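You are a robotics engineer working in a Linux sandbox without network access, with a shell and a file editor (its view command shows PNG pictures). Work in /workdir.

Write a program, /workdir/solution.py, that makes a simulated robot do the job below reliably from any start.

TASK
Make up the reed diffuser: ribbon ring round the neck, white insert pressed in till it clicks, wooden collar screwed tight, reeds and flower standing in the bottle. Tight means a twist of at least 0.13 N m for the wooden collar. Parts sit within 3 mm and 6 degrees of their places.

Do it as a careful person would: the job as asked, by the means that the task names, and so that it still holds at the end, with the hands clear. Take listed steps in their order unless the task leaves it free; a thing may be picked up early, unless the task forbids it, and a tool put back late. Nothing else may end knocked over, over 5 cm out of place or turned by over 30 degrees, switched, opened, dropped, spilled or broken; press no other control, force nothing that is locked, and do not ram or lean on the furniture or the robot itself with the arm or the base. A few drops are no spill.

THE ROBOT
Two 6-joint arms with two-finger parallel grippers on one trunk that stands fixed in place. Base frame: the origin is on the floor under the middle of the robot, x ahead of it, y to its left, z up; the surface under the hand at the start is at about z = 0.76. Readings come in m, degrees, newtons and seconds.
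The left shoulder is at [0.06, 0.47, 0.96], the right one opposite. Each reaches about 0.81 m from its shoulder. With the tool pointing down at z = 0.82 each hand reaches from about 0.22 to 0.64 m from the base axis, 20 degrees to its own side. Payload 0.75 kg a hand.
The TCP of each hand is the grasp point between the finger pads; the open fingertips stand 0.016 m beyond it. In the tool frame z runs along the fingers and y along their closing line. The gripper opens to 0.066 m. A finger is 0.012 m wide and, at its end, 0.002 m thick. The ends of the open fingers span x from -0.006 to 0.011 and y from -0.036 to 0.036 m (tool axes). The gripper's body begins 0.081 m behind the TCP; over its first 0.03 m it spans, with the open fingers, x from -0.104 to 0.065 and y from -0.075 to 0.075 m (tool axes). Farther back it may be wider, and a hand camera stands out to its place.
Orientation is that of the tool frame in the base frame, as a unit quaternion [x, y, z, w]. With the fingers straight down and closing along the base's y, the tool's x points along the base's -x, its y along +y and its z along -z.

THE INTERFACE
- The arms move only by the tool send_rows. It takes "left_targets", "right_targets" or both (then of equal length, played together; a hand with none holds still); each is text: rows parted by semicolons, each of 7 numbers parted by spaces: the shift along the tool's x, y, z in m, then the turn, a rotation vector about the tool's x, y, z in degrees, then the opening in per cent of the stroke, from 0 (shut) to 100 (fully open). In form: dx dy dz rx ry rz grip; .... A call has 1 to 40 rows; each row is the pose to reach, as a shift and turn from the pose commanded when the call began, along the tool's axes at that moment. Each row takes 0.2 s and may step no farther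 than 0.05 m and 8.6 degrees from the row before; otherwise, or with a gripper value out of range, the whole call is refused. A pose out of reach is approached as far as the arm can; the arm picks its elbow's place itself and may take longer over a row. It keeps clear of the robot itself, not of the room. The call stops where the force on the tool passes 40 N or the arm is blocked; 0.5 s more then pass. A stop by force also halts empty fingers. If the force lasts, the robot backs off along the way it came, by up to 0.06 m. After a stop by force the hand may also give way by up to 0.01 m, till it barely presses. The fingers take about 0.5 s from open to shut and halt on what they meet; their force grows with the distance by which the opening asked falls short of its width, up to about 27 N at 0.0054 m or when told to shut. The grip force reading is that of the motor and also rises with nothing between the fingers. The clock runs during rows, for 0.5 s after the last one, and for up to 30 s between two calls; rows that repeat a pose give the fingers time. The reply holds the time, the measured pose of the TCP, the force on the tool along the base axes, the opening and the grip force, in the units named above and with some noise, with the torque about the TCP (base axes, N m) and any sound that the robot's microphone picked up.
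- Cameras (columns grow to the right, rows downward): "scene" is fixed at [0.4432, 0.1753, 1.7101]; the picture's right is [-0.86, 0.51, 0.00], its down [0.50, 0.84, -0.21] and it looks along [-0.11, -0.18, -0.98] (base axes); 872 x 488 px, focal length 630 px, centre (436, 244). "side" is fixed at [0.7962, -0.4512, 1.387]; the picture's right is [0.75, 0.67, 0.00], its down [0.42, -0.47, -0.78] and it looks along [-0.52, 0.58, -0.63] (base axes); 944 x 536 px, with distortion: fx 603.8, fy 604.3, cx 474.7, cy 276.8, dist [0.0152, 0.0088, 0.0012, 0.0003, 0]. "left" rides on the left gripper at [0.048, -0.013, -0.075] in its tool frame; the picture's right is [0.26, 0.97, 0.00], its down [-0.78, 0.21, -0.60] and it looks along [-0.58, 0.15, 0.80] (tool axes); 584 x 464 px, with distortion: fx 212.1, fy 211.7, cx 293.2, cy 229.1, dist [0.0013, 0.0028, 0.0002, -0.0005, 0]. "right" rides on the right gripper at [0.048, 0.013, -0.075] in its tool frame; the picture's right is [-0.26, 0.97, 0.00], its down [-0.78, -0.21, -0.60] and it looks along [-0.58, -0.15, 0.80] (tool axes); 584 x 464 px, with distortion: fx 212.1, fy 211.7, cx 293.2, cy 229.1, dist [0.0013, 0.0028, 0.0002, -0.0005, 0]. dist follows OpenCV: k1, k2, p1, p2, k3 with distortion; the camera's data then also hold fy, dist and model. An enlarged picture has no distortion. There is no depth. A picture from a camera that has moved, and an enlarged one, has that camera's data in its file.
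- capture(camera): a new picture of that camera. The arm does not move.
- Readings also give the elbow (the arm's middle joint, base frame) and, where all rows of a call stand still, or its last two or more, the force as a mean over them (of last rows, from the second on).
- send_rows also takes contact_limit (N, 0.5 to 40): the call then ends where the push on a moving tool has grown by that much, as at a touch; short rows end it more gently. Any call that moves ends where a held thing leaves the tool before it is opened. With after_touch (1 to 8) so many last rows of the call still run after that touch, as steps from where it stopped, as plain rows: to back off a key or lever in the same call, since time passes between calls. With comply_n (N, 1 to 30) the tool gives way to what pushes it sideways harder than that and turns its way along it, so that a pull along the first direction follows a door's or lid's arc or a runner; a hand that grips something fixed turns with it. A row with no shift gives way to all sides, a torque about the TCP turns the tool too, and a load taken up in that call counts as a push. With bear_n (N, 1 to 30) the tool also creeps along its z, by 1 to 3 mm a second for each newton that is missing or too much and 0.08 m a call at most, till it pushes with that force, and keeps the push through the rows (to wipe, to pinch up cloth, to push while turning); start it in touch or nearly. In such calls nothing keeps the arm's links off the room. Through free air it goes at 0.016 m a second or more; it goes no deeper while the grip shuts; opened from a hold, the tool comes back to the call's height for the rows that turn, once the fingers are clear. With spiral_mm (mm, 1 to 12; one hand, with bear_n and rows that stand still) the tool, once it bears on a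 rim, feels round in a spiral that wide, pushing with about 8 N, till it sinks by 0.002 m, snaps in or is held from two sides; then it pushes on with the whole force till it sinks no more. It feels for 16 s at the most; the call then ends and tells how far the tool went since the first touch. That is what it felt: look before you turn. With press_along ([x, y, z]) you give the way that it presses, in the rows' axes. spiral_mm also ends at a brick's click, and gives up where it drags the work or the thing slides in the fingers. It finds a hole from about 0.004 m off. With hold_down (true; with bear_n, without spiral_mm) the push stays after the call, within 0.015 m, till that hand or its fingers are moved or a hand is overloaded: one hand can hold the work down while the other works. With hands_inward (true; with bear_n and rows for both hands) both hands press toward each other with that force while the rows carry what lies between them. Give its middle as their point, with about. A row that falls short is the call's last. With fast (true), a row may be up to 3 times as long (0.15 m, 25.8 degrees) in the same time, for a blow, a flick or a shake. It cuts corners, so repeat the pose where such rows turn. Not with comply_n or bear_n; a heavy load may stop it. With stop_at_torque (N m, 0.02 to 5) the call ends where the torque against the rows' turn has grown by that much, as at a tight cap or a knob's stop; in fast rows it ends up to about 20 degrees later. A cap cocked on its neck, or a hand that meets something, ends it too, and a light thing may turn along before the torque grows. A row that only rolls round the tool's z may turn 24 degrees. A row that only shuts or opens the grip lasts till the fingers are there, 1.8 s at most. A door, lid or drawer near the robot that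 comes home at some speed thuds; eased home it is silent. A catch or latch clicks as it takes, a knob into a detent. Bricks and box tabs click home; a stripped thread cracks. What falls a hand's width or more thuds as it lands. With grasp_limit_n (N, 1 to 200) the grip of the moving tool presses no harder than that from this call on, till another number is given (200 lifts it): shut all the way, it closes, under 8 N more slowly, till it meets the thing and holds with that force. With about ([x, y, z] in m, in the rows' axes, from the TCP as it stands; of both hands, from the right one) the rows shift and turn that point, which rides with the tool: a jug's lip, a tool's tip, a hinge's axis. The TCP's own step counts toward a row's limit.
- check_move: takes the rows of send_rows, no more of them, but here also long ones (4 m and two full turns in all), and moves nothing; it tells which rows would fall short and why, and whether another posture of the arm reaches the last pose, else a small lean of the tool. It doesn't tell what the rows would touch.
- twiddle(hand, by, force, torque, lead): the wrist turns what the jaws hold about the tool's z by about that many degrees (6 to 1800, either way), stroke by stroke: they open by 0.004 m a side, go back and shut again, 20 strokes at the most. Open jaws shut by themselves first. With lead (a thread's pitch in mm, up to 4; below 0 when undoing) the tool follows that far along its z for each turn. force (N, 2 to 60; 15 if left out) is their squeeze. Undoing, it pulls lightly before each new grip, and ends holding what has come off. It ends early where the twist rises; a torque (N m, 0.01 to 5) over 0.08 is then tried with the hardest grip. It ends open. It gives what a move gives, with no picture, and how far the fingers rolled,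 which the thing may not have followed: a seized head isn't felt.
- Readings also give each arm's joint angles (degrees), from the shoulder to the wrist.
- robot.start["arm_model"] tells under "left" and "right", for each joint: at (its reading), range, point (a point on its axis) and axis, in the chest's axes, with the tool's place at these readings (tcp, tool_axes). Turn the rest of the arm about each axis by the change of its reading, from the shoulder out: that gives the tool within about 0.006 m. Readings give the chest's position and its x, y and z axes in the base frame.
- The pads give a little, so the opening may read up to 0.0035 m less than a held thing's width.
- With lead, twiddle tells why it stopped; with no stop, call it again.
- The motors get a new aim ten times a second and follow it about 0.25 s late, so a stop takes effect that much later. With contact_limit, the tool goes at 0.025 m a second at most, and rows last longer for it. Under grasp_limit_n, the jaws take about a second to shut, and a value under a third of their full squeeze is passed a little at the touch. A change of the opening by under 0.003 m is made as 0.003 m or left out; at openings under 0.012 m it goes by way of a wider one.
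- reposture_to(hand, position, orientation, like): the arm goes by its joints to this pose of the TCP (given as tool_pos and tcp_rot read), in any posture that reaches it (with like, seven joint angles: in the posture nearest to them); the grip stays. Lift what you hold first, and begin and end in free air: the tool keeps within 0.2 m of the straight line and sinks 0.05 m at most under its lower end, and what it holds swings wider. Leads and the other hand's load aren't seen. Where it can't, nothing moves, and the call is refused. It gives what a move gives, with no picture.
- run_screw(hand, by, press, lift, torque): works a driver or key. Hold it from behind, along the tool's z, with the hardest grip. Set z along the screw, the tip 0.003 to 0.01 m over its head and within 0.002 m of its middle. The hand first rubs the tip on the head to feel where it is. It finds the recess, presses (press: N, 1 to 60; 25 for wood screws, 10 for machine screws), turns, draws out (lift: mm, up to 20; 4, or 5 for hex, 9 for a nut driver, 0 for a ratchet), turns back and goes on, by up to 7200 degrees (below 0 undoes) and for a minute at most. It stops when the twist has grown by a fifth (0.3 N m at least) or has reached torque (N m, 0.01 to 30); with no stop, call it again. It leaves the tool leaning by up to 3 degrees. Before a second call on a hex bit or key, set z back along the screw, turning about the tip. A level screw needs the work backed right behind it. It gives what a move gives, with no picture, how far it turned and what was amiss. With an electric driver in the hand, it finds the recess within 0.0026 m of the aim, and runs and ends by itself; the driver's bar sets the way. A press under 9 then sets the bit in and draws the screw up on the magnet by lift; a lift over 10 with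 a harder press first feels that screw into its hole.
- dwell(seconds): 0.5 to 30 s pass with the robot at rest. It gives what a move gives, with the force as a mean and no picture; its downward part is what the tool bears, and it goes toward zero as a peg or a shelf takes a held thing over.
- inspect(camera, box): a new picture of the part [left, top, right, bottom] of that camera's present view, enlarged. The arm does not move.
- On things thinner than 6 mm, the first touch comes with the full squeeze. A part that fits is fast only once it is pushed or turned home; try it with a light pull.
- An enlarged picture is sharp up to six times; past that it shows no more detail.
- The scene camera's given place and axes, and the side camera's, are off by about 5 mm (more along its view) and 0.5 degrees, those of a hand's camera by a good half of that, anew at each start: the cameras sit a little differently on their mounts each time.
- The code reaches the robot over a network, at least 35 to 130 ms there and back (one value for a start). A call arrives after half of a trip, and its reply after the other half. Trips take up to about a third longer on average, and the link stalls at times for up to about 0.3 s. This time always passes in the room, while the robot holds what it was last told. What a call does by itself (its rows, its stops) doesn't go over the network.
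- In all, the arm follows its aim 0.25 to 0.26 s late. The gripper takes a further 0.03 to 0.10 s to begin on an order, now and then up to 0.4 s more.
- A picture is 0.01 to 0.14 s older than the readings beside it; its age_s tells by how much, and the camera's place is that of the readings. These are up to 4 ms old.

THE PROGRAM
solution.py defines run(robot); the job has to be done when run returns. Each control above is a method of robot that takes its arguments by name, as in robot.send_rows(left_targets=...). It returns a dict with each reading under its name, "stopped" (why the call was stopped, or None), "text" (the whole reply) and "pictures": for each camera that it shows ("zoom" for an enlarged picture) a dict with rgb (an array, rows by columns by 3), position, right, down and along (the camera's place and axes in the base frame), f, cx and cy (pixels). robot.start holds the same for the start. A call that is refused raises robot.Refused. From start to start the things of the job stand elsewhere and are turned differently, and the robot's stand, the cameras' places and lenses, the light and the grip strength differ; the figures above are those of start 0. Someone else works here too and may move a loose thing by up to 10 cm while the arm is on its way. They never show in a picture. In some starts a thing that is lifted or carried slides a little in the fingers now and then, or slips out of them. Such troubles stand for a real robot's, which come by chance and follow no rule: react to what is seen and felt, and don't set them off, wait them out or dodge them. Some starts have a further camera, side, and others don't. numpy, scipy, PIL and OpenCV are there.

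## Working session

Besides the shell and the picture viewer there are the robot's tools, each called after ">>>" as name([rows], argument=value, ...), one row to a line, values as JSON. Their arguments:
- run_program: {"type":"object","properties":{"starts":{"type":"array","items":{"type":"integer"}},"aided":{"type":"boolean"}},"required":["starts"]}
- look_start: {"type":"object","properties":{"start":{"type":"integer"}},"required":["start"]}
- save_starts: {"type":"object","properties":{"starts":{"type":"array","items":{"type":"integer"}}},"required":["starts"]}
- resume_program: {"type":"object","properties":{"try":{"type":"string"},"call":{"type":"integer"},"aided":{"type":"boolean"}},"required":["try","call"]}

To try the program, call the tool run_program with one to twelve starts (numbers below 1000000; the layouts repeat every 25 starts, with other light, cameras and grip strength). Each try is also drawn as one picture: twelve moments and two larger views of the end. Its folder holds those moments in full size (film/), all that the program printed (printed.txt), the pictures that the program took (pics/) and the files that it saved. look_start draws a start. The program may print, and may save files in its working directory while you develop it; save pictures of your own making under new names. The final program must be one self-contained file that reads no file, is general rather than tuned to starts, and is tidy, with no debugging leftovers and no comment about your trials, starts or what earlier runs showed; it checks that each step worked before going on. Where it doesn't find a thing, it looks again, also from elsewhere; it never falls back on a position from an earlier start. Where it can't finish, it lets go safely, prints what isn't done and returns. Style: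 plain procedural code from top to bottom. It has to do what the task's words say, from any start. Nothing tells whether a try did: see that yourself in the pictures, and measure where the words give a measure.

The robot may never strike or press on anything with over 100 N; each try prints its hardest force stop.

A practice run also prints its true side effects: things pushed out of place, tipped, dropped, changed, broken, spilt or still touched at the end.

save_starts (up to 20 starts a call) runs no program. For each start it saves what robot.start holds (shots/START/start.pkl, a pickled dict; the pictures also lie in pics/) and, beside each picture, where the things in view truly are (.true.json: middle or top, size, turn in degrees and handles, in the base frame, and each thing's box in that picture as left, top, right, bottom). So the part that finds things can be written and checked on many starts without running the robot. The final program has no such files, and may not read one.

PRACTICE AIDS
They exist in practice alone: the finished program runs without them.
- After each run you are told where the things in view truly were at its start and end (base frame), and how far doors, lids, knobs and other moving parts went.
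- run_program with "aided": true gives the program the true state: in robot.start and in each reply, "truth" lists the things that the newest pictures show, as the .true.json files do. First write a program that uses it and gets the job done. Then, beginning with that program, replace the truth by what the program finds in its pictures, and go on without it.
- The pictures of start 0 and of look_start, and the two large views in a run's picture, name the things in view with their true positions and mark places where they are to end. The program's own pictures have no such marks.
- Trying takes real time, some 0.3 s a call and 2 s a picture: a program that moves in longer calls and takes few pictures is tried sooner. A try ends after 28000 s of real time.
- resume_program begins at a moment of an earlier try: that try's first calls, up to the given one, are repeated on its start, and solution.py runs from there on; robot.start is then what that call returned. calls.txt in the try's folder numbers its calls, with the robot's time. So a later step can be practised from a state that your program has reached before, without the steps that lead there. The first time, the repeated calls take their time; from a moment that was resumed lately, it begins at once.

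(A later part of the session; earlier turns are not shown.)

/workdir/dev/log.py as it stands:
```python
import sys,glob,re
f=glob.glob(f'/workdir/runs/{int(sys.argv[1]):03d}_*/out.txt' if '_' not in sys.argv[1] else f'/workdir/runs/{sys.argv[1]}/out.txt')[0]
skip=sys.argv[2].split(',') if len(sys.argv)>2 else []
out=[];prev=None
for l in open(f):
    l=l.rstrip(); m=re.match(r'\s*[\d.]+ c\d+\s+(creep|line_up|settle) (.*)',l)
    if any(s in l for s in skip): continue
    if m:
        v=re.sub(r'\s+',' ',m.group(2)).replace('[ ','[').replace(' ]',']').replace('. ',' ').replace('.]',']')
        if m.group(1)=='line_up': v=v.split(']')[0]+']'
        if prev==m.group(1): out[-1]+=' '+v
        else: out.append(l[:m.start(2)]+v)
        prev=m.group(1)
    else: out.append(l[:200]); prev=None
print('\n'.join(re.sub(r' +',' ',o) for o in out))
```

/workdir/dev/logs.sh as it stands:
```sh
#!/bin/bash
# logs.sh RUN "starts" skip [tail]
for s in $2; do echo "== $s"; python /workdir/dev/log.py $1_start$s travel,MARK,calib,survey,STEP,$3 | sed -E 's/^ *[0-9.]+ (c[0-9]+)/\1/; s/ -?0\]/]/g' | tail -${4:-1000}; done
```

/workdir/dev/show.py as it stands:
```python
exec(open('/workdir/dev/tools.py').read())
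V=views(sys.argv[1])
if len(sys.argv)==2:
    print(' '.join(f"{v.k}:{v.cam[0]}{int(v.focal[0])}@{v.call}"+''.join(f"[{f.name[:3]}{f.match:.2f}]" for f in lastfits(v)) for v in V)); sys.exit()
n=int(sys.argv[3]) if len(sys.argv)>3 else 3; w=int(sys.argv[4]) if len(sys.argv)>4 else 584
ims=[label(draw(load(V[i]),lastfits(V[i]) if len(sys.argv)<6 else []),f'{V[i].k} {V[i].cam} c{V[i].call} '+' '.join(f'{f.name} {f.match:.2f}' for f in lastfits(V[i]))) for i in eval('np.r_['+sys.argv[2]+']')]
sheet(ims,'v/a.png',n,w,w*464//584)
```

```bash
cd /workdir && cat src/p2_vision.py src/p2b_sticks.py
```

```text
# ---------------------------------------------------------------- pictures

# Colour channels, on pictures scaled so that the cloth is (1, 1, 1).
LIGHT, GREEN, PINK, YELLOW = np.array([[1 / 3, 1 / 3, 1 / 3], [0, 1, 0], [1, -2, 1], [0.5, 0.5, -1]])


def make_view(picture, eye, axes, white=None):
    """A distortion-free picture, balanced on the cloth, with the camera's place and axes."""
    rgb = picture["rgb"].astype(np.float32)
    focal = np.array([picture["f"], picture.get("fy", picture["f"])])
    centre = np.array([picture["cx"], picture["cy"]]) - 0.5
    if "dist" in picture:
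        matrix = np.array([[focal[0], 0, centre[0]], [0, focal[1], centre[1]], [0, 0, 1]])
        rgb = cv2.undistort(rgb, matrix, np.asarray(picture["dist"], float))
    if white is None:
        pixels = rgb[::3, ::3].reshape(-1, 3)
        blue = pixels[:, 2]
        white = np.median(pixels[blue >= 0.7 * np.percentile(blue, 95)], axis=0)
    return Record(image=rgb / white.astype(np.float32), white=white, eye=eye, axes=axes,
                  focal=focal, centre=centre, size=np.array(rgb.shape[1::-1]))


def project(view, points):
    local = (points - view.eye) @ view.axes
    return local[..., :2] / np.maximum(local[..., 2:], 1e-4) * view.focal + view.centre


def ray(view, pixels):
    flat = (pixels - view.centre) / view.focal
    return unit(np.concatenate([flat, np.ones_like(flat[..., :1])], axis=-1) @ view.axes.T)


def in_view(view, pixels, border=2):
    return np.all((pixels >= border) & (pixels <= view.size - 1 - border), axis=-1)


def behind(eye, points, screens):
    """Whether beads lie between the eye and each point."""
    sight, centres = points - eye, screens[:, :3] - eye
    depth = unit(sight) @ centres.T
    hit = (norm(centres) ** 2 - depth ** 2 < screens[:, 3] ** 2) & (depth > 0) & (depth < norm(sight)[:, None] + 0.002)
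    return hit.any(axis=1)


def sample(image, pixels, outside=0.0):
    """Picture values at an array of pixels of any shape."""
    shape = pixels.shape[:-1]
    grid = np.clip(pixels, -1e4, 1e4).astype(np.float32).reshape(shape[0], -1, 2)
    values = cv2.remap(image, grid, None, cv2.INTER_LINEAR, borderValue=(outside,) * 3)
    return values.reshape(shape + image.shape[2:])


def ramp(value, low, high):
    return np.clip((value - low) / (high - low), 0, 1).astype(np.float32)


def colour_masks(image):
    """How much each pixel looks like each material, from 0 to 1."""
    log = np.log(np.maximum(image, 0) + 0.03)
    red, yellow = log[..., 0] - log[..., 1], log[..., 1] - log[..., 2]
    light = image.mean(axis=-1)
    lit = ramp(light, 0.10, 0.16)
    return Record(
        light=light,
        ribbon=ramp(red - yellow, 1.0, 1.5) * lit,
        liquid=ramp(red - yellow, 0.25, 0.4) * ramp(red - yellow, 1.5, 1.1) * ramp(yellow, 0.12, 0.04) * lit,
        pine=ramp(yellow, 0.10, 0.2) * ramp(light, 0.42, 0.55) * ramp(red - yellow, 0.1, 0.0),
        tan=ramp(yellow, 0.07, 0.16) * ramp(light, 0.42, 0.55) * ramp(red - yellow, 0.15, 0.05),
        cream=ramp(yellow, 0.02, 0.05) * ramp(yellow, 0.2, 0.14) * ramp(light, 0.6, 0.8),
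        walnut=ramp(red + yellow, 0.15, 0.3) * ramp(yellow, -0.02, 0.06) * ramp(light, 0.62, 0.5),
        cloth=ramp(np.hypot(red, yellow), 0.2, 0.12) * ramp(light, 0.4, 0.55),
        white=ramp(np.hypot(red, yellow), 0.16, 0.1) * ramp(light, 0.6, 0.9),
        dark=ramp(light, 0.65, 0.4))


# ---------------------------------------------------------------- finding things roughly

GRID = 0.0015


def table_grid(low=(0.12, -0.48), high=(0.72, 0.48)):
    x, y = np.meshgrid(np.arange(low[0], high[0], GRID), np.arange(low[1], high[1], GRID), indexing="ij")
    return np.stack([x, y, np.zeros_like(x)], axis=-1)


def level_masks(view, grid, z):
    """The colour masks of a view, laid out on the level plane at height z."""
    return colour_masks(sample(view.image, project(view, grid + z * Z), outside=0.0))


def kernel_points(reach):
    steps = np.arange(-round(reach / GRID), round(reach / GRID) + 1) * GRID
    return np.stack(np.meshgrid(steps, steps, indexing="ij"), axis=-1)


def mean_under(mask, kernel):
    kernel = kernel.astype(np.float32)
    return cv2.filter2D(mask, -1, kernel / kernel.sum(), borderType=cv2.BORDER_CONSTANT)


def band(mask, inner, outer):
    """Mean of a mask over the annulus round each place."""
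    radius = norm(kernel_points(outer))
    return mean_under(mask, (radius >= inner) & (radius <= outer))


def peaks(score, least, count):
    """Indices of the best separate maxima of a score map."""
    score, found = score.copy(), []
    while len(found) < count and score.max() > least:
        i, j = np.unravel_index(np.argmax(score), score.shape)
        found.append((i, j))
        score[max(i - 12, 0):i + 13, max(j - 12, 0):j + 13] = -1
    return found


def spot(view, name, grid, base=TABLE):
    """Likely poses of a thing that stands on the plane at height base, best first."""
    yaw = np.zeros(grid.shape[:2])
    if name == "ring":
        m = level_masks(view, grid, base + 0.005).ribbon
        score = band(m, 0.015, 0.0195) - band(m, 0, 0.008) - band(m, 0.028, 0.034)
    elif name == "insert":
        m = level_masks(view, grid, base + 0.013)
        rim = band(m.white, 0.008, 0.012)
        hole = band(m.light, 0, 0.005) / np.maximum(band(m.light, 0.008, 0.012), 0.1)
        score = rim ** 2 * ramp(hole, 0.9, 0.45) * (1 - band(m.dark, 0.017, 0.024))
    elif name == "collar":
        m = level_masks(view, grid, base + 0.024)
        score = band(m.pine, 0.011, 0.018) * band(m.dark, 0, 0.007) - band(m.pine, 0.032, 0.038)
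    elif name == "bottle":
        masks = [level_masks(view, grid, base + z).liquid for z in (0.02, 0.04, 0.06)]
        score = np.mean([band(m, 0, 0.018) - band(m, 0.034, 0.044) for m in masks], axis=0)
    else:
        m = level_masks(view, grid, base + 0.8 * BLOCK[2])
        yaws, scores = np.arange(0, 180, 7.5), []
        for a in yaws:
            beyond = np.max(np.abs(kernel_points(0.095) @ turn(2, a)[:2, :2]) - BLOCK[:2] / 2, axis=-1)
            scores.append(mean_under(m.walnut, beyond < 0) * mean_under(m.cloth, (beyond > 0.004) & (beyond < 0.016)))
        score, yaw = np.max(scores, axis=0), yaws[np.argmax(scores, axis=0)]
    return [Record(name=name, place=grid[k] + base * Z, axes=turn(2, yaw[k]), score=float(score[k]))
            for k in peaks(score, 0.2, 3)]


# ---------------------------------------------------------------- fitting outlines

def crosses(eye, points, cylinders, reach):
    """Whether the sight lines to the points, up to reach times as far, pass through a cylinder."""
    d = points - eye
    a, b = np.maximum(np.sum(d[:, :2] ** 2, axis=1), 1e-12), d[:, :2] @ eye[:2]
    dz = np.where(np.abs(d[:, 2]) < 1e-9, 1e-9, d[:, 2])
    hit = np.zeros(len(points), bool)
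    for radius, bottom, top in cylinders:
        root = b * b - a * (eye[:2] @ eye[:2] - (radius - 3e-5) ** 2)
        half = np.sqrt(np.maximum(root, 0))
        t0, t1 = (bottom + 3e-5 - eye[2]) / dz, (top - 3e-5 - eye[2]) / dz
        enter = np.maximum((-b - half) / a, np.minimum(t0, t1))
        leave = np.minimum(np.minimum((half - b) / a, np.maximum(t0, t1)), reach)
        hit |= (root > 0) & (enter < leave) & (leave > 0)
    return hit


def contour(points, tangents, inward, channel, least, full, either=False):
    """Edge points that are higher in a colour channel on their inward side (or on either), by least to full."""
    rows = np.ones((len(points), 1))
    return np.hstack([points, rows * tangents, rows * inward, rows * channel, rows * least, rows * full, rows * either])


def round_edge(points, sign, *colour):
    out = unit(points * [1, 1, 0])
    return contour(points, np.cross(Z, out), -sign * out, *colour)


def silhouette(eye, cylinders, *colour):
    """The outline of a stack of cylinders against what lies behind it."""
    parts = []
    for radius, bottom, top in cylinders:
        for z in (bottom, top):
            rim = circle(radius, z, 96)
            rim = rim[~crosses(eye, rim, cylinders, np.inf)]
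            parts.append(round_edge(rim, 1, *colour))
        if norm(eye[:2]) > radius * 1.02:
            spread = np.degrees(np.arccos(radius / norm(eye[:2])))
            for side in (-1, 1):
                out = turn(2, heading(eye) + side * spread)[:, 0]
                count = max(int((top - bottom) / 0.002), 3)
                edge = line(radius * out + bottom * Z, radius * out + top * Z, count)[1:-1]
                parts.append(contour(edge[~crosses(eye, edge, cylinders, np.inf)], Z, -out, *colour))
    return np.vstack(parts)


def near_side(eye, rim, least=0.0):
    return rim[unit(rim[:, :2]) @ unit(eye[:2]) > least]


def through(eye, rim, z, radius):
    """The points of a rim whose sight lines pass inside the circle of that radius at height z."""
    t = (z - eye[2]) / (rim[:, 2:] - eye[2])
    return rim[norm((eye + t * (rim - eye))[:, :2]) < radius]


def outline(name, eye):
    """The edges of a thing that show from an eye, both in the thing's own frame."""
    if name == "block":
        return block_outline(eye)
    stack, top = STACK[name], STACK[name][-1][2]
    if name == "bottle":
        edges = silhouette(eye, stack, -GREEN, 0.025, 0.10)
        return edges[(edges[:, 2] < SHOULDER + 1e-4) | (edges[:, 2] > MOUTH - 1e-4)]
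    hole = HOLE[name]
    if name == "ring":
        upper, lower = circle(hole, top - 0.001), circle(hole, 0.001)
        inner = np.vstack([through(eye, upper, 0.001, hole), through(eye, lower, top - 0.001, hole)])
        return np.vstack([silhouette(eye, stack, PINK, 0.08, 0.14), round_edge(inner, -1, PINK, 0.08, 0.14)])
    if name == "collar":
        mouth = circle(hole, top - 0.0015)
        mouth = through(eye, mouth, top, hole + 0.0015)
        return np.vstack([silhouette(eye, stack, YELLOW, 0.04, 0.2), round_edge(mouth, -1, LIGHT, 0.1, 0.6)])
    mouth = near_side(eye, through(eye, circle(hole, top - 0.001), top, hole + 0.001), -0.2)
    return np.vstack([round_edge(circle(0.0128, top, 96), 1, LIGHT, 0.03, 0.6), round_edge(mouth, -1, LIGHT, 0.1, 0.8)])


def shaded_outline(name, eye):
    """The edges of the white insert in the shade of a hand, where it may be lighter or darker than what is behind."""
    colour, hole = (GREEN, 0.04, 0.25, True), HOLE[name]
    upper, lower = circle(hole, 0.0117, 96), circle(hole, 0.0, 96)
    inner = np.vstack([through(eye, upper, 0.0, hole), through(eye, lower, 0.0117, hole)])
    return np.vstack([silhouette(eye, STACK[name], *colour), round_edge(inner, -1, *colour)])


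def rim_outline(name, eye):
    """The bottle's body and the whole rim of its mouth, which shows from close by."""
    body = outline(name, eye)
    return np.vstack([body[body[:, 2] < SHOULDER + 1e-4], round_edge(circle(0.0128, MOUTH, 120), 1, GREEN, 0.03, 0.15, True)])


def block_outline(eye):
    half, middle, parts = BLOCK / 2, BLOCK[2] / 2 * Z, []
    for k in range(3):
        i, j = (k + 1) % 3, (k + 2) % 3
        for si in (-1, 1):
            for sj in (-1, 1):
                offset = si * half[i] * np.eye(3)[i] + sj * half[j] * np.eye(3)[j]
                facing = (eye - middle - offset)[[i, j]] * [si, sj] > 0
                if facing[0] != facing[1]:
                    extent = 0.92 * half[k] * np.eye(3)[k]
                    edge = line(middle + offset - extent, middle + offset + extent, int(BLOCK[k] / 0.003))
                    parts.append(contour(edge, np.eye(3)[k], -unit(offset), -LIGHT, 0.12, 1.0))
    return np.vstack(parts)


def find_edges(view, points, tangents, inward, colours, reach, coarse):
    """Look across each contour point for its edge: normals, offsets in pixels, and which were found."""
    pixels = project(view, points)
    tangent = unit(project(view, points + 1e-4 * tangents) - pixels)
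    normal = tangent[:, ::-1] * [1, -1]
    normal *= np.sign(np.sum(normal * (project(view, points + 1e-4 * inward) - pixels), axis=1))[:, None]
    steps = np.arange(-reach - 4, reach + 4.01, 0.5)
    strip = pixels[:, None, None] + steps[:, None, None] * normal[:, None, None] \
        + np.array([-1.0, 0, 1])[:, None] * tangent[:, None, None]
    rgb = sample(view.image, strip).mean(axis=2)
    value = np.einsum("nsc,nc->ns", rgb, colours[:, :3])
    least, full, either = colours[:, 3], colours[:, 4:5], colours[:, 5:] > 0
    if coarse:
        value = np.where(either, value, np.minimum(value, value.min(axis=1, keepdims=True) + 1.5 * full))
    slope = gaussian_filter1d(value, 1.8, axis=1, order=1) * 6
    slope = np.where(either, np.abs(slope), slope)
    crest = (slope >= np.roll(slope, 1, axis=1)) & (slope >= np.roll(slope, -1, axis=1)) & (np.abs(steps) <= reach)
    merit = crest * np.minimum(slope, full) * np.exp(-0.5 * (steps / reach) ** 2)
    best, rows = np.clip(np.argmax(merit, axis=1), 7, len(steps) - 8), np.arange(len(points))
    a, b, c = slope[rows, best - 1], slope[rows, best], slope[rows, best + 1]
    offset = steps[best] + 0.25 * np.clip((c - a) / np.maximum(2 * b - a - c, 1e-9), -1, 1)
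    light = rgb.mean(axis=2)
    black = (light < 0.33) & (np.ptp(rgb, axis=2) < 0.08)
    brighter = colours[:, :3].sum(axis=1)
    hidden = np.where(brighter < -0.5, light[rows, best - 7] < 0.45,
                      black[rows, best - 7] & (brighter < 0.5) | black[rows, best + 7] & (colours[:, 0] > 0))
    usable = in_view(view, pixels, 5) & ~hidden
    return normal, offset, usable & crest[rows, best] & (b > 0.6 * least), usable


def fit(view, thing, reach=0.004, slack=(0.02, 0.02, 0.02), lean=5.0, edges_of=None, hidden=None):
    """Refine a thing's pose until its outline lies on the picture's edges.

    The pose may move by about slack and lean. The result tells which share of the visible
    outline was matched, and how sharply the picture fixes the pose.
    """
    place, axes = thing.place.copy(), thing.axes.copy()
    prior = np.diag(1 / np.r_[slack, np.radians([lean, lean, 10.0 if thing.name == "block" else 0.01])] ** 2)
    result = Record(**{**vars(thing), "match": 0.0, "count": 0})
    for share in (1, 1, 0.6, 0.35, 0.2, 0, 0):
        edges = (edges_of or outline)(thing.name, (view.eye - place) @ axes)
        points = place + edges[:, :3] @ axes.T
        if hidden is not None:
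            keep = ~hidden(points)
            edges, points = edges[keep], points[keep]
        if len(points) < 12:
            return result
        scale = view.focal[0] / np.median(norm(points - view.eye))
        width = max(round(share * reach * scale), 2)
        normal, offset, found, usable = find_edges(
            view, points, edges[:, 3:6] @ axes.T, edges[:, 6:9] @ axes.T, edges[:, 9:], width, share > 0.3)
        if found.sum() < 12:
            return result
        pixels = project(view, points)
        moves = [np.broadcast_to(e, points.shape) for e in np.eye(3)] + [np.cross(e, points - place) for e in axes.T]
        jacobian = np.stack([np.sum((project(view, points + 1e-5 * m) - pixels) * normal, axis=1) for m in moves], 1) / 1e-5
        gone = np.r_[place - thing.place, Rotation.from_matrix(thing.axes.T @ axes).as_rotvec()]
        step = np.zeros(6)
        for spread in np.array([1, 0.6, 0.4, 0.25, 0.25]) * max(width, 2.5):
            weight = found / (1 + ((offset - jacobian @ step) / spread) ** 2) ** 2 / max(1.5, width / 2) ** 2
            sharp = jacobian.T @ (weight[:, None] * jacobian)
            step = np.linalg.solve(sharp + prior, jacobian.T @ (weight * offset) - prior @ gone)
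        place, axes = place + step[:3], axes @ spin(step[3:])
    good = found & (np.abs(offset - jacobian @ step) < max(1.0, 0.00025 * scale))
    vars(result).update(place=place, axes=axes, match=good.sum() / max(usable.sum(), 0.5 * len(points)),
                        count=int(good.sum()), sharp=sharp)
    result.debug = (pixels, pixels + offset[:, None] * normal, good, usable, edges)  #DBG
    return result



# ---------------------------------------------------------------- finding sticks

# A stick's frame has its origin at the tip that goes into the bottle, and its z along the stick.
BARE = {"reed": REED, "flower": STEM}
# Mixes of log colours in which a stick stands out: browner than its background, or else darker or lighter.
STANDS_OUT = {"reed": np.array([X - Z, -0.5 * LIGHT]), "flower": np.array([X - Z, 0.5 * LIGHT])}


def stick_at(name, tip, toward):
    return Record(name=name, place=tip, axes=swing(Z, toward - tip))


def along(stick, lengths):
    return stick.place + np.asarray(lengths)[..., None] * stick.axes[:, 2]


def ridges(view, name, points, shifts):
    """How much it looks as if a stick ran through each point at each sideways shift, from 0 to 1."""
    across = unit(np.cross(points[-1] - points[0], points[0] - view.eye))
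    offsets = shifts[:, None] + np.array([-0.0042, -0.0034, -0.0009, 0, 0.0009, 0.0034, 0.0042])
    pixels = project(view, points[:, None, None] + offsets[..., None] * across)
    value = np.log(sample(view.image, pixels) + 0.05) @ STANDS_OUT[name].T
    contrast = (value[:, :, 2:5].mean(axis=2) - np.maximum(value[:, :, :2].mean(axis=2), value[:, :, 5:].mean(axis=2))).max(axis=-1)
    return across, (0.8 * ramp(contrast, 0.035, 0.15) + 0.2 * ramp(contrast, 0.15, 1)) * in_view(view, pixels).all(axis=2)


def trace(view, name, a, b, reach_a, reach_b):
    """The stick that runs near the line from a to b: those ends shifted onto it, and which share of it shows."""
    step, points = 0.0005, line(a, b, 48)
    half = int(max(reach_a, reach_b) / step)
    across, response = ridges(view, name, points, np.arange(-half, half + 1) * step)
    shown = ~behind(view.eye, points, view.screens) & in_view(view, project(view, points))
    ends = np.stack(np.meshgrid(*[np.arange(-int(r / step), int(r / step) + 1) for r in (reach_a, reach_b)]), -1).reshape(-1, 2)
    columns = np.rint(line(ends[:, 0], ends[:, 1], len(points))).astype(int) + half
    scores = np.take_along_axis(response, columns, axis=1)[shown].sum(axis=0) / max(shown.sum(), 16)
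    best = ends[np.argmax(scores * (1 - 0.2 * np.abs(ends).mean(axis=1) / half))]
    weights = np.maximum(scores - 0.85 * scores[np.all(ends == best, axis=1)], 0) * (np.abs(ends - best).max(axis=1) < 6) + 1e-12
    shifts = weights @ ends / weights.sum() * step
    dbg_trace(view, a, b, a + shifts[0] * across, b + shifts[1] * across, scores.max())  #DBG
    return Record(a=a + shifts[0] * across, b=b + shifts[1] * across, match=float(scores[np.all(ends == best, axis=1)][0]))


def end_shift(view, stick, length, reach):
    """How far along a stick the end of its bare part lies beyond a length."""
    shifts = np.arange(-reach - 0.012, reach + 0.0121, 0.001)
    profile = ridges(view, stick.name, along(stick, length + shifts), np.array([-0.0007, 0, 0.0007]))[1].max(axis=1)
    return shifts[12 + np.argmax(np.convolve(profile, np.sign(np.arange(-12, 13)), "valid"))]


def at_height(view, point, z):
    return view.eye + (point - view.eye) * (z - view.eye[2]) / (point[2] - view.eye[2])


def spot_sticks(view, name, grid):
    """Likely poses of a stick that lies on the table, best first."""
    masks = level_masks(view, grid, TABLE + (0.010 if name == "flower" else 0.002))
    mask = masks.tan if name == "flower" else masks.dark * ramp(band(masks.cloth, 0.005, 0.010), 0.3, 0.6)
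    thin = cv2.GaussianBlur(cv2.morphologyEx(mask, cv2.MORPH_TOPHAT, np.ones((6, 6))), (0, 0), 0.8)
    size, found = int(np.hypot(*thin.shape)), []
    middle = (np.array(thin.shape[::-1]) - 1) / 2
    for degrees in range(180):
        back = turn(2, degrees)[:2, :2]
        warp = np.c_[back, middle - back @ [size / 2, size / 2]]
        score = cv2.blur(cv2.warpAffine(thin, warp, (size, size), flags=cv2.WARP_INVERSE_MAP | cv2.INTER_LINEAR),
                         (int(BARE[name] / GRID), 1), borderType=cv2.BORDER_CONSTANT)
        _, best, _, where = cv2.minMaxLoc(score)
        found.append((best, grid[0, 0] + np.r_[(warp @ np.r_[where, 1])[::-1] * GRID, TABLE], np.r_[back[::-1, 0], 0]))
    sticks = []
    for score, centre, way in sorted(found, key=lambda each: -each[0]):
        if score > 0.15 and all(abs(way @ stick.axes[:, 2]) < 0.97 for stick in sticks):
            ends = centre + np.array([[-0.5], [0.5]]) * BARE[name] * way + 0.002 * Z
            if name == "flower":
                heads = [np.mean(colour_masks(sample(view.image, project(view, (
                    centre + side * (STEM + HEAD) / 2 * way + np.vstack([circle(r, 0.025, 24) for r in (0.005, 0.012)]))[None]))).cream)
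                    for side in (-1, 1)]
                ends = ends[np.argsort(heads)] + [0 * Z, 0.017 * Z]
            sticks.append(stick_at(name, *ends))
    return sticks[:3]


def refit_stick(view, stick, reach):
    """Refine the pose of a stick that lies on the table; None if it isn't there."""
    length = BARE[stick.name]
    a, b = along(stick, [0, length])
    seen = trace(view, stick.name, a, b, 2 * reach, reach)
    if seen.match < 0.4:
        return None
    stick = stick_at(stick.name, at_height(view, seen.a, a[2]), at_height(view, seen.b, b[2]))
    stick.place = at_height(view, seen.b, b[2]) - length * stick.axes[:, 2]
    stick.place = along(stick, end_shift(view, stick, length, reach))
    return stick
```

```bash
cd /workdir && cat dev/multi.py | head -40; python dev/show.py 055_start2 | tail -12; python dev/show.py 055_start4 | tail -10; dev/logs.sh 055 "4" xx 40 | head -34
```

```text
# multi.py ncol w RUN:idx,idx RUN:idx ...  (idx may be negative; suffix r = no marks)
exec(open('/workdir/dev/tools.py').read())
n,w=int(sys.argv[1]),int(sys.argv[2]); ims=[]
for a in sys.argv[3:]:
    r,idx=a.split(':'); r=r if '_' not in r else '%03d_start%s'%(int(r.split('_')[0]),r.split('_')[1]); V=views(r)
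    for i in idx.split(','):
        v=V[int(i.rstrip('r'))]; F=lastfits(v)
        im=draw(load(v),[] if i.endswith('r') else F,w/v.size[0]); ims.append(label(im,f'{r} {v.k} {v.cam} c{v.call} '+' '.join(f'{f.name[:4]} {f.match:.2f}' for f in F)))
sheet(ims,'v/a.png',n,w,w*464//584)
0:s670@7 1:s670@8 2:s3989@9[rin0.87] 3:s4031@10[ins0.98] 4:s4031@11[col0.98] 5:s3760@12[bot0.90] 6:s1778@13[blo0.97][sti0.07][sti0.84][sti0.83][sti0.88] 7:l212@15[ins0.18][bot0.76] 8:l212@17[ins1.00][bot0.72] 9:l212@19[ins1.00][bot0.85] 10:l212@21[rin0.74][ins1.00][bot0.97] 11:l212@23[rin0.69][ins1.00][col1.00] 12:l212@25[rin0.75][ins1.00][col0.87] 13:l212@27[ins1.00][col1.00][bot0.89] 14:r212@30[rin1.00][ins1.00][col0.95][bot0.83] 15:r212@32[rin0.97][ins0.00][col1.00][bot0.78] 16:r212@34[rin1.00][ins1.00][col0.98][bot0.80] 17:r212@36[rin1.00][ins1.00][col1.00][bot0.91] 18:r212@38[ins1.00][col1.00][bot0.80] 19:r212@40[rin0.86][ins1.00][col1.00][bot0.61] 20:r212@42[rin0.98][ins1.00][col1.00][bot0.73] 21:s670@44 22:s3989@45[rin0.87] 23:s4031@46[ins0.98] 24:s3989@47[col0.99] 25:s3820@48[bot0.87] 26:s1797@49[blo0.98][sti0.06][sti0.86][sti0.83][sti0.88] 27:s2007@50[sti0.83] 28:l790@53[rin0.90] 29:l675@57[rin0.92] 30:l624@67[bot0.86] 31:l788@68[bot0.76] 32:l741@69[rin0.90] 33:l674@76[bot0.81] 34:l770@77[rin0.88] 35:l604@83[bot0.81] 36:l764@93[rin0.74] 37:l604@95[bot0.82] 38:l764@96[bot0.75] 39:l764@97[rin0.92] 40:s670@98
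0:s621@7 1:s621@8 2:s3711@9[rin0.90] 3:s3737@10[ins0.98] 4:s3737@11[col1.00] 5:s2994@12[bot0.87] 6:s1492@13[blo0.99][sti0.04][sti0.92][sti0.92][sti0.83] 7:l212@15[rin0.96][ins1.00][col1.00][bot0.93] 8:l212@17[ins1.00][col1.00][bot0.82] 9:l212@19[ins1.00][col1.00] 10:l212@21[rin1.00][ins1.00][col1.00] 11:l212@23[rin0.70][ins1.00][col1.00] 12:l212@25[rin0.62][ins1.00][col1.00] 13:l212@27[col1.00][bot0.82] 14:r212@30[rin0.98][ins1.00][col1.00][bot0.91] 15:r212@32[ins1.00][col1.00][bot1.00] 16:r212@34[ins1.00][col1.00][bot0.89] 17:r212@36[rin1.00][ins1.00][col1.00][bot0.88] 18:r212@38[rin0.83][ins1.00][bot0.93] 19:r212@40[rin0.91][ins1.00][col1.00][bot0.83] 20:r212@42[rin0.83][ins1.00][col1.00][bot0.68] 21:s621@44 22:s3698@45[rin0.90] 23:s3737@46[ins0.99] 24:s3698@47[col1.00] 25:s3061@48[bot0.87] 26:s1522@49[blo0.99][sti0.04][sti0.92][sti0.92][sti0.83] 27:s1522@50[sti0.82] 28:l809@53[rin0.93] 29:l661@57[rin0.93] 30:l601@68[bot0.83] 31:l758@69[bot0.80] 32:l694@70[rin0.82] 33:l639@75[bot0.79] 34:l703@76[rin0.50] 35:l572@85[bot0.74] 36:l703@100[rin0.30] 37:l589@102[bot0.69] 38:l741@103[bot0.46] 39:s621@104
== 4
c50 place 0.87
c50 take ring left [ 42. 22. 120. 0. 37. 73.] 0 1.96
c53 seen ring [-1.7 -0.7] 0.93
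c53 line_up [-2.5 -1.2]
c57 seen ring [-0.2 0.4] 0.93
c57 line_up [0.3 -2.8] [-1.7 0.5] [0.3 1.5] [-0.6 -0.5]
c64 at grasp [0.5673 0.0548 0.7944]
c65 opening 0.0393
c68 seen bottle [-0.5 0.9] 0.83
c69 bottle 0.8
c69 CMP bottle [-3.5 -0.7 -0.4] 0.4 0
c70 swung ring 0.82 [ 1. -0. -1.1] [-3.4 3.5]
c70 line_up [-0.9 0.3]
c75 bottle 0.79
c75 CMP bottle [-3.4 -0.8 0.3] 0.6 0
c76 swung ring 0.76 [-0. 0. -0.] [-2.1 2.1]
c76 line_up [-1 -0.6] [-3.6 0.8] [1.6 -0.6] [0.2 0.2]
c85 bottle 0.74
c85 CMP bottle [-3.7 -1. 0. ] 0.3 0
c85 line_up [2.6 -0.5] [-1.4 0.3] [-1.2 -0.7] [-0.6 1] [-0.6 -1] [0.7 -0.6] [-1.5 0.5] [-0.1 -1.6] [2 1] [1.8 -0.6] [-0.1 0.5]
c100 swung ring 0.6 [-0.7 -0.1 -0. ] [ 8. -5.7]
c100 entered -4.4 [-0.6 0.3 -9.4]
c102 seen bottle [ 1.7 -0.9] 0.69
c103 bottle 0.46
c103 CMP bottle [-1.6 -1.2 -0.3] 0.3 0
c103 ERR the bottle isn't where it was
c104 TRUE ring [0.4898 0.083 0.9205] yaw 48.0 tilt 7
c104 TRUE insert [ 0.348 -0.01 0.7595] yaw -133.0 tilt 0
c104 TRUE collar [ 0.359 -0.124 0.76 ] yaw 9.0 tilt 0
c104 TRUE bottle [0.489 0.086 0.76 ] yaw -109.0 tilt 0
```

```bash
cd /workdir && python dev/multi.py 3 520 55_2:35,36r,39r 55_4:35,36r,38
```

```text
(no output)
```

View /workdir/v/a.png

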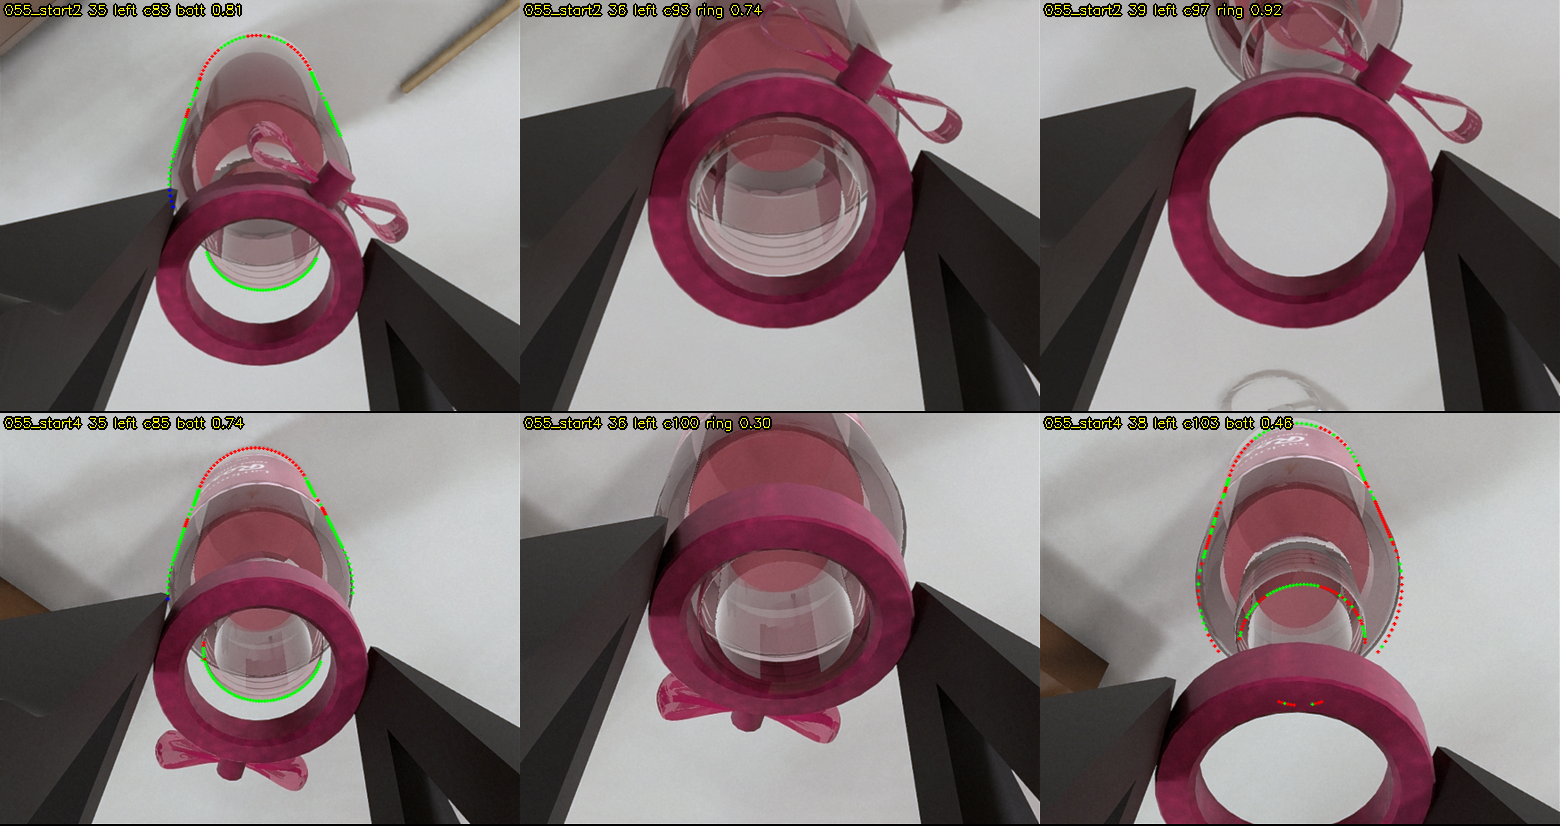

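```bash
cd /workdir && dev/logs.sh 055 "7" line_up,creep 22; dev/logs.sh 055 "10" line_up,creep 16; python dev/multi.py 3 520 55_10:-3,-2,-2r; cat dev/dbg.py | cut -c1-220
```

```text
== 7
c52 place 0.98
c53 take ring left [ 48. 21. 123. -1. 35. -57.] 0 1.97
c56 seen ring [ 0.7 -0.7] 0.93
c60 seen ring [ 0.4 -0.3] 0.94
c63 at grasp [-0.3337 -1.1846 0.6844]
c64 opening 0.0382
c66 swung ring 0.89 [ 0.2 -0.6 -0.8] [-5.5 6.1]
c75 seen ring [-1.7 2.6] 0.89
c75 ERR no hand can bring the ring to the bottle
c76 TRUE ring [0.307 0.1422 0.7595] yaw -161.0 tilt 0
c76 TRUE insert [0.274 0.059 0.7595] yaw 124.0 tilt 0
c76 TRUE collar [0.381 0.054 0.76 ] yaw 3.0 tilt 0
c76 TRUE bottle [ 0.44 -0.081 0.76 ] yaw -111.0 tilt 0
== 10
c220 swung insert 0.85 [ 0. 0. -0.1] [-15.6 5.2]
c220 CMP insert [-5.2 -0.8 -0.8] 16.6 16
c227 aimed [5.4 0.1 3.9] 16.4 (16, 0.892) (0, 0.819)
c235 dip [ 6.1 0.8 -2.9] 16.1 (16, 0.885) (0, 0.819)
c239 swept [16.2 -1.4 -4.1] 16.1 (17, 0.884) (3, 0.82)
c240 follows [0.41 0.76] 7.0 6.2
c249 turned [12.3 -1. -9.6] 3.5 (3, 0.876) (1, 0.819)
c251 back [12.7 0.1 -8.4] 3.3 (2, 0.877) (1, 0.82)
c255 seen bottle [-2.1 0.3] 0.73
c256 on neck insert 0.95 [-1.2 -3.6 12.6] [-2.2 -1.6]
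c256 TRUE insert [ 0.445 -0.035 0.8685] yaw -131.0 tilt 0
c256 ERR the insert doesn't sit right on the bottle
c257 TRUE ring [ 0.4453 -0.0343 0.8515] yaw -26.0 tilt 0
c257 TRUE insert [ 0.445 -0.035 0.8685] yaw -131.0 tilt 0
c257 TRUE collar [ 0.287 -0.136 0.76 ] yaw -133.0 tilt 0
c257 TRUE bottle [ 0.445 -0.035 0.76 ] yaw -45.0 tilt 0
import pickle as _pk, time as _time
np.set_printoptions(precision=4,suppress=True,linewidth=220)
_OUT=open('out.txt','w'); _VIEWS=[]; _ST=Record(t=0,truth={},calls=0,reeds=[],joints=False)
_N={'ribbon ring':'ring','neck insert':'insert','wooden collar':'collar','diffuser bottle':'bottle','reed block':'block','wood flower':'flower'}
def dbg(*a): print('%6.1f c%d'%(_ST.t,_ST.calls),*a,file=_OUT,flush=True)
def _truth(r):
    if 'truth' in r:
        reeds=[]
        for t in r['truth']:
            if t['name']=='reed': reeds.append(t)
            if t['name'] in _N: _ST.truth[_N[t['name']]]=t
        if reeds: _ST.reeds=reeds
def dbg_wrap(robot):
    _truth(robot.start)
    def wrap(name):
        f=getattr(robot,name)
        def g(**k):
            r=f(**k); _ST.calls+=1; _truth(r); _ST.t=r.get('time_s',_ST.t); return r
        return g
    return Record(start=robot.start,Refused=robot.Refused,**{n:wrap(n) for n in('send_rows','capture','inspect','reposture_to','twiddle','dwell')})
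def dbg_reply(cell,arm,r):
    extra=[l for l in r['text'].split('\n') if not l.startswith(('left_','right_','chest','right joints','left joints','truth','time_s'))]
    if _ST.joints: dbg('      J',arm.side[0],'aim',np.round(arm.aim,2),'lag',np.round(exact_joints(arm)-arm.aim,2),'p',np.round(tool_pose(arm)[0]*1000,1),'F',arm.force,'T',np.array(r[arm.side+'_wrist_torque']),'o',arm.op
    if extra: dbg('   TEXT',arm.side,' | '.join(extra)[:400])
def true_place(name):
    t=_ST.truth.get(name)
    if t is None: return None
    c=np.array(t['centre'],float)
    if name=='ring': c=c+turn(2,t['yaw'])@[0,0.003,0]
    return c-Z*t['size'][2]/2
def dbg_true(*names):
    for n in names:
        if n=='reed': dbg('   TRUE reeds',[(t['centre'],t['tilt']) for t in _ST.reeds])
        elif n in _ST.truth: dbg('   TRUE',n,true_place(n) if n!='flower' else _ST.truth[n]['centre'],'yaw',_ST.truth[n]['yaw'],'tilt',_ST.truth[n]['tilt'])
def dbg_look(cell,v):
    v.index=len(_VIEWS); v.fits=[]
    a=v.arm
    _VIEWS.append(dict(t=_ST.t,call=_ST.calls,image=np.round(v.image*v.white).astype('u1'),white=v.white,eye=v.eye,axes=v.axes,focal=v.focal,centre=v.centre,size=v.size,screens=v.screens,
        cam=a.side if a else 'scene',tool=tool_pose(a) if a else None,opening=a.opening if a else None,fits=v.fits,truth=dict(_ST.truth),reeds=list(_ST.reeds),things={k:dict(name=t.name,place=t.place,axes=t.axes) for k,t
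def dbg_fit(cell,v,f):
    v.fits.append({k:x for k,x in vars(f).items() if k in('name','place','axes','match','count','debug','good')})
def dbg_calibration(cell,res):
    e=[(t.place-true_place(k))[:2]*1000 for k,t in cell.things.items() if k in LANDMARKS and true_place(k) is not None]
    dbg('   calib n',len(res),'res',np.percentile(norm(res),[50,90,100]).round(1),'err',np.round(e,1).tolist())
def dbg_state(cell):
    return dict(arms=[vars(a) for a in cell.arms],cell={k:v for k,v in vars(cell).items() if k not in('robot','arms','sightings')})
def dbg_mark(cell,tag):
    r=cell.robot; cell.robot=None
    _pk.dump(cell,open('cell_%s_%d.pkl'%(tag,_ST.calls),'wb')); cell.robot=r; dbg('MARK',tag)
def dbg_end():
    for v in _VIEWS:
        v['image']=cv2.imencode('.png',v['image'],[cv2.IMWRITE_PNG_COMPRESSION,1])[1]
    _pk.dump(_VIEWS,open('views.pkl','wb'))
def dbg_compare(f):
    t=_ST.truth.get(f.name)
    if t and f.name in('insert','bottle','collar'): dbg('   CMP',f.name,np.round((f.place+f.axes[:,2]*STACK[f.name][-1][2]/2-t['centre'])*1000,1),round(angle_between(f.axes[:,2],Z),1),t['tilt'])
def dbg_where(cell,arm,t,edge,low,mouth):
    d=point_now(arm,edge)-mouth
    if _ST.truth: look(cell,arm,mouth,0.035)
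    dbg('  ',t,np.round(1000*np.array([d@low,d@np.cross(Z,low),d[2]]),1),round(angle_between(carried(arm).axes[:,2],Z),1),*[(_ST.truth[k]['tilt'],_ST.truth[k]['centre'][2]) for k in('insert','bottle') if k in _ST.truth])
def dbg_trace(v,a,b,a2,b2,m):
    if hasattr(v,'fits'): P=project(v,np.array([a,b,a2,b2])); v.fits.append(dict(name='stick%d'%len(v.fits),match=float(m),debug=(P,P,[0,0,1,1],[1,1,1,1])))
```

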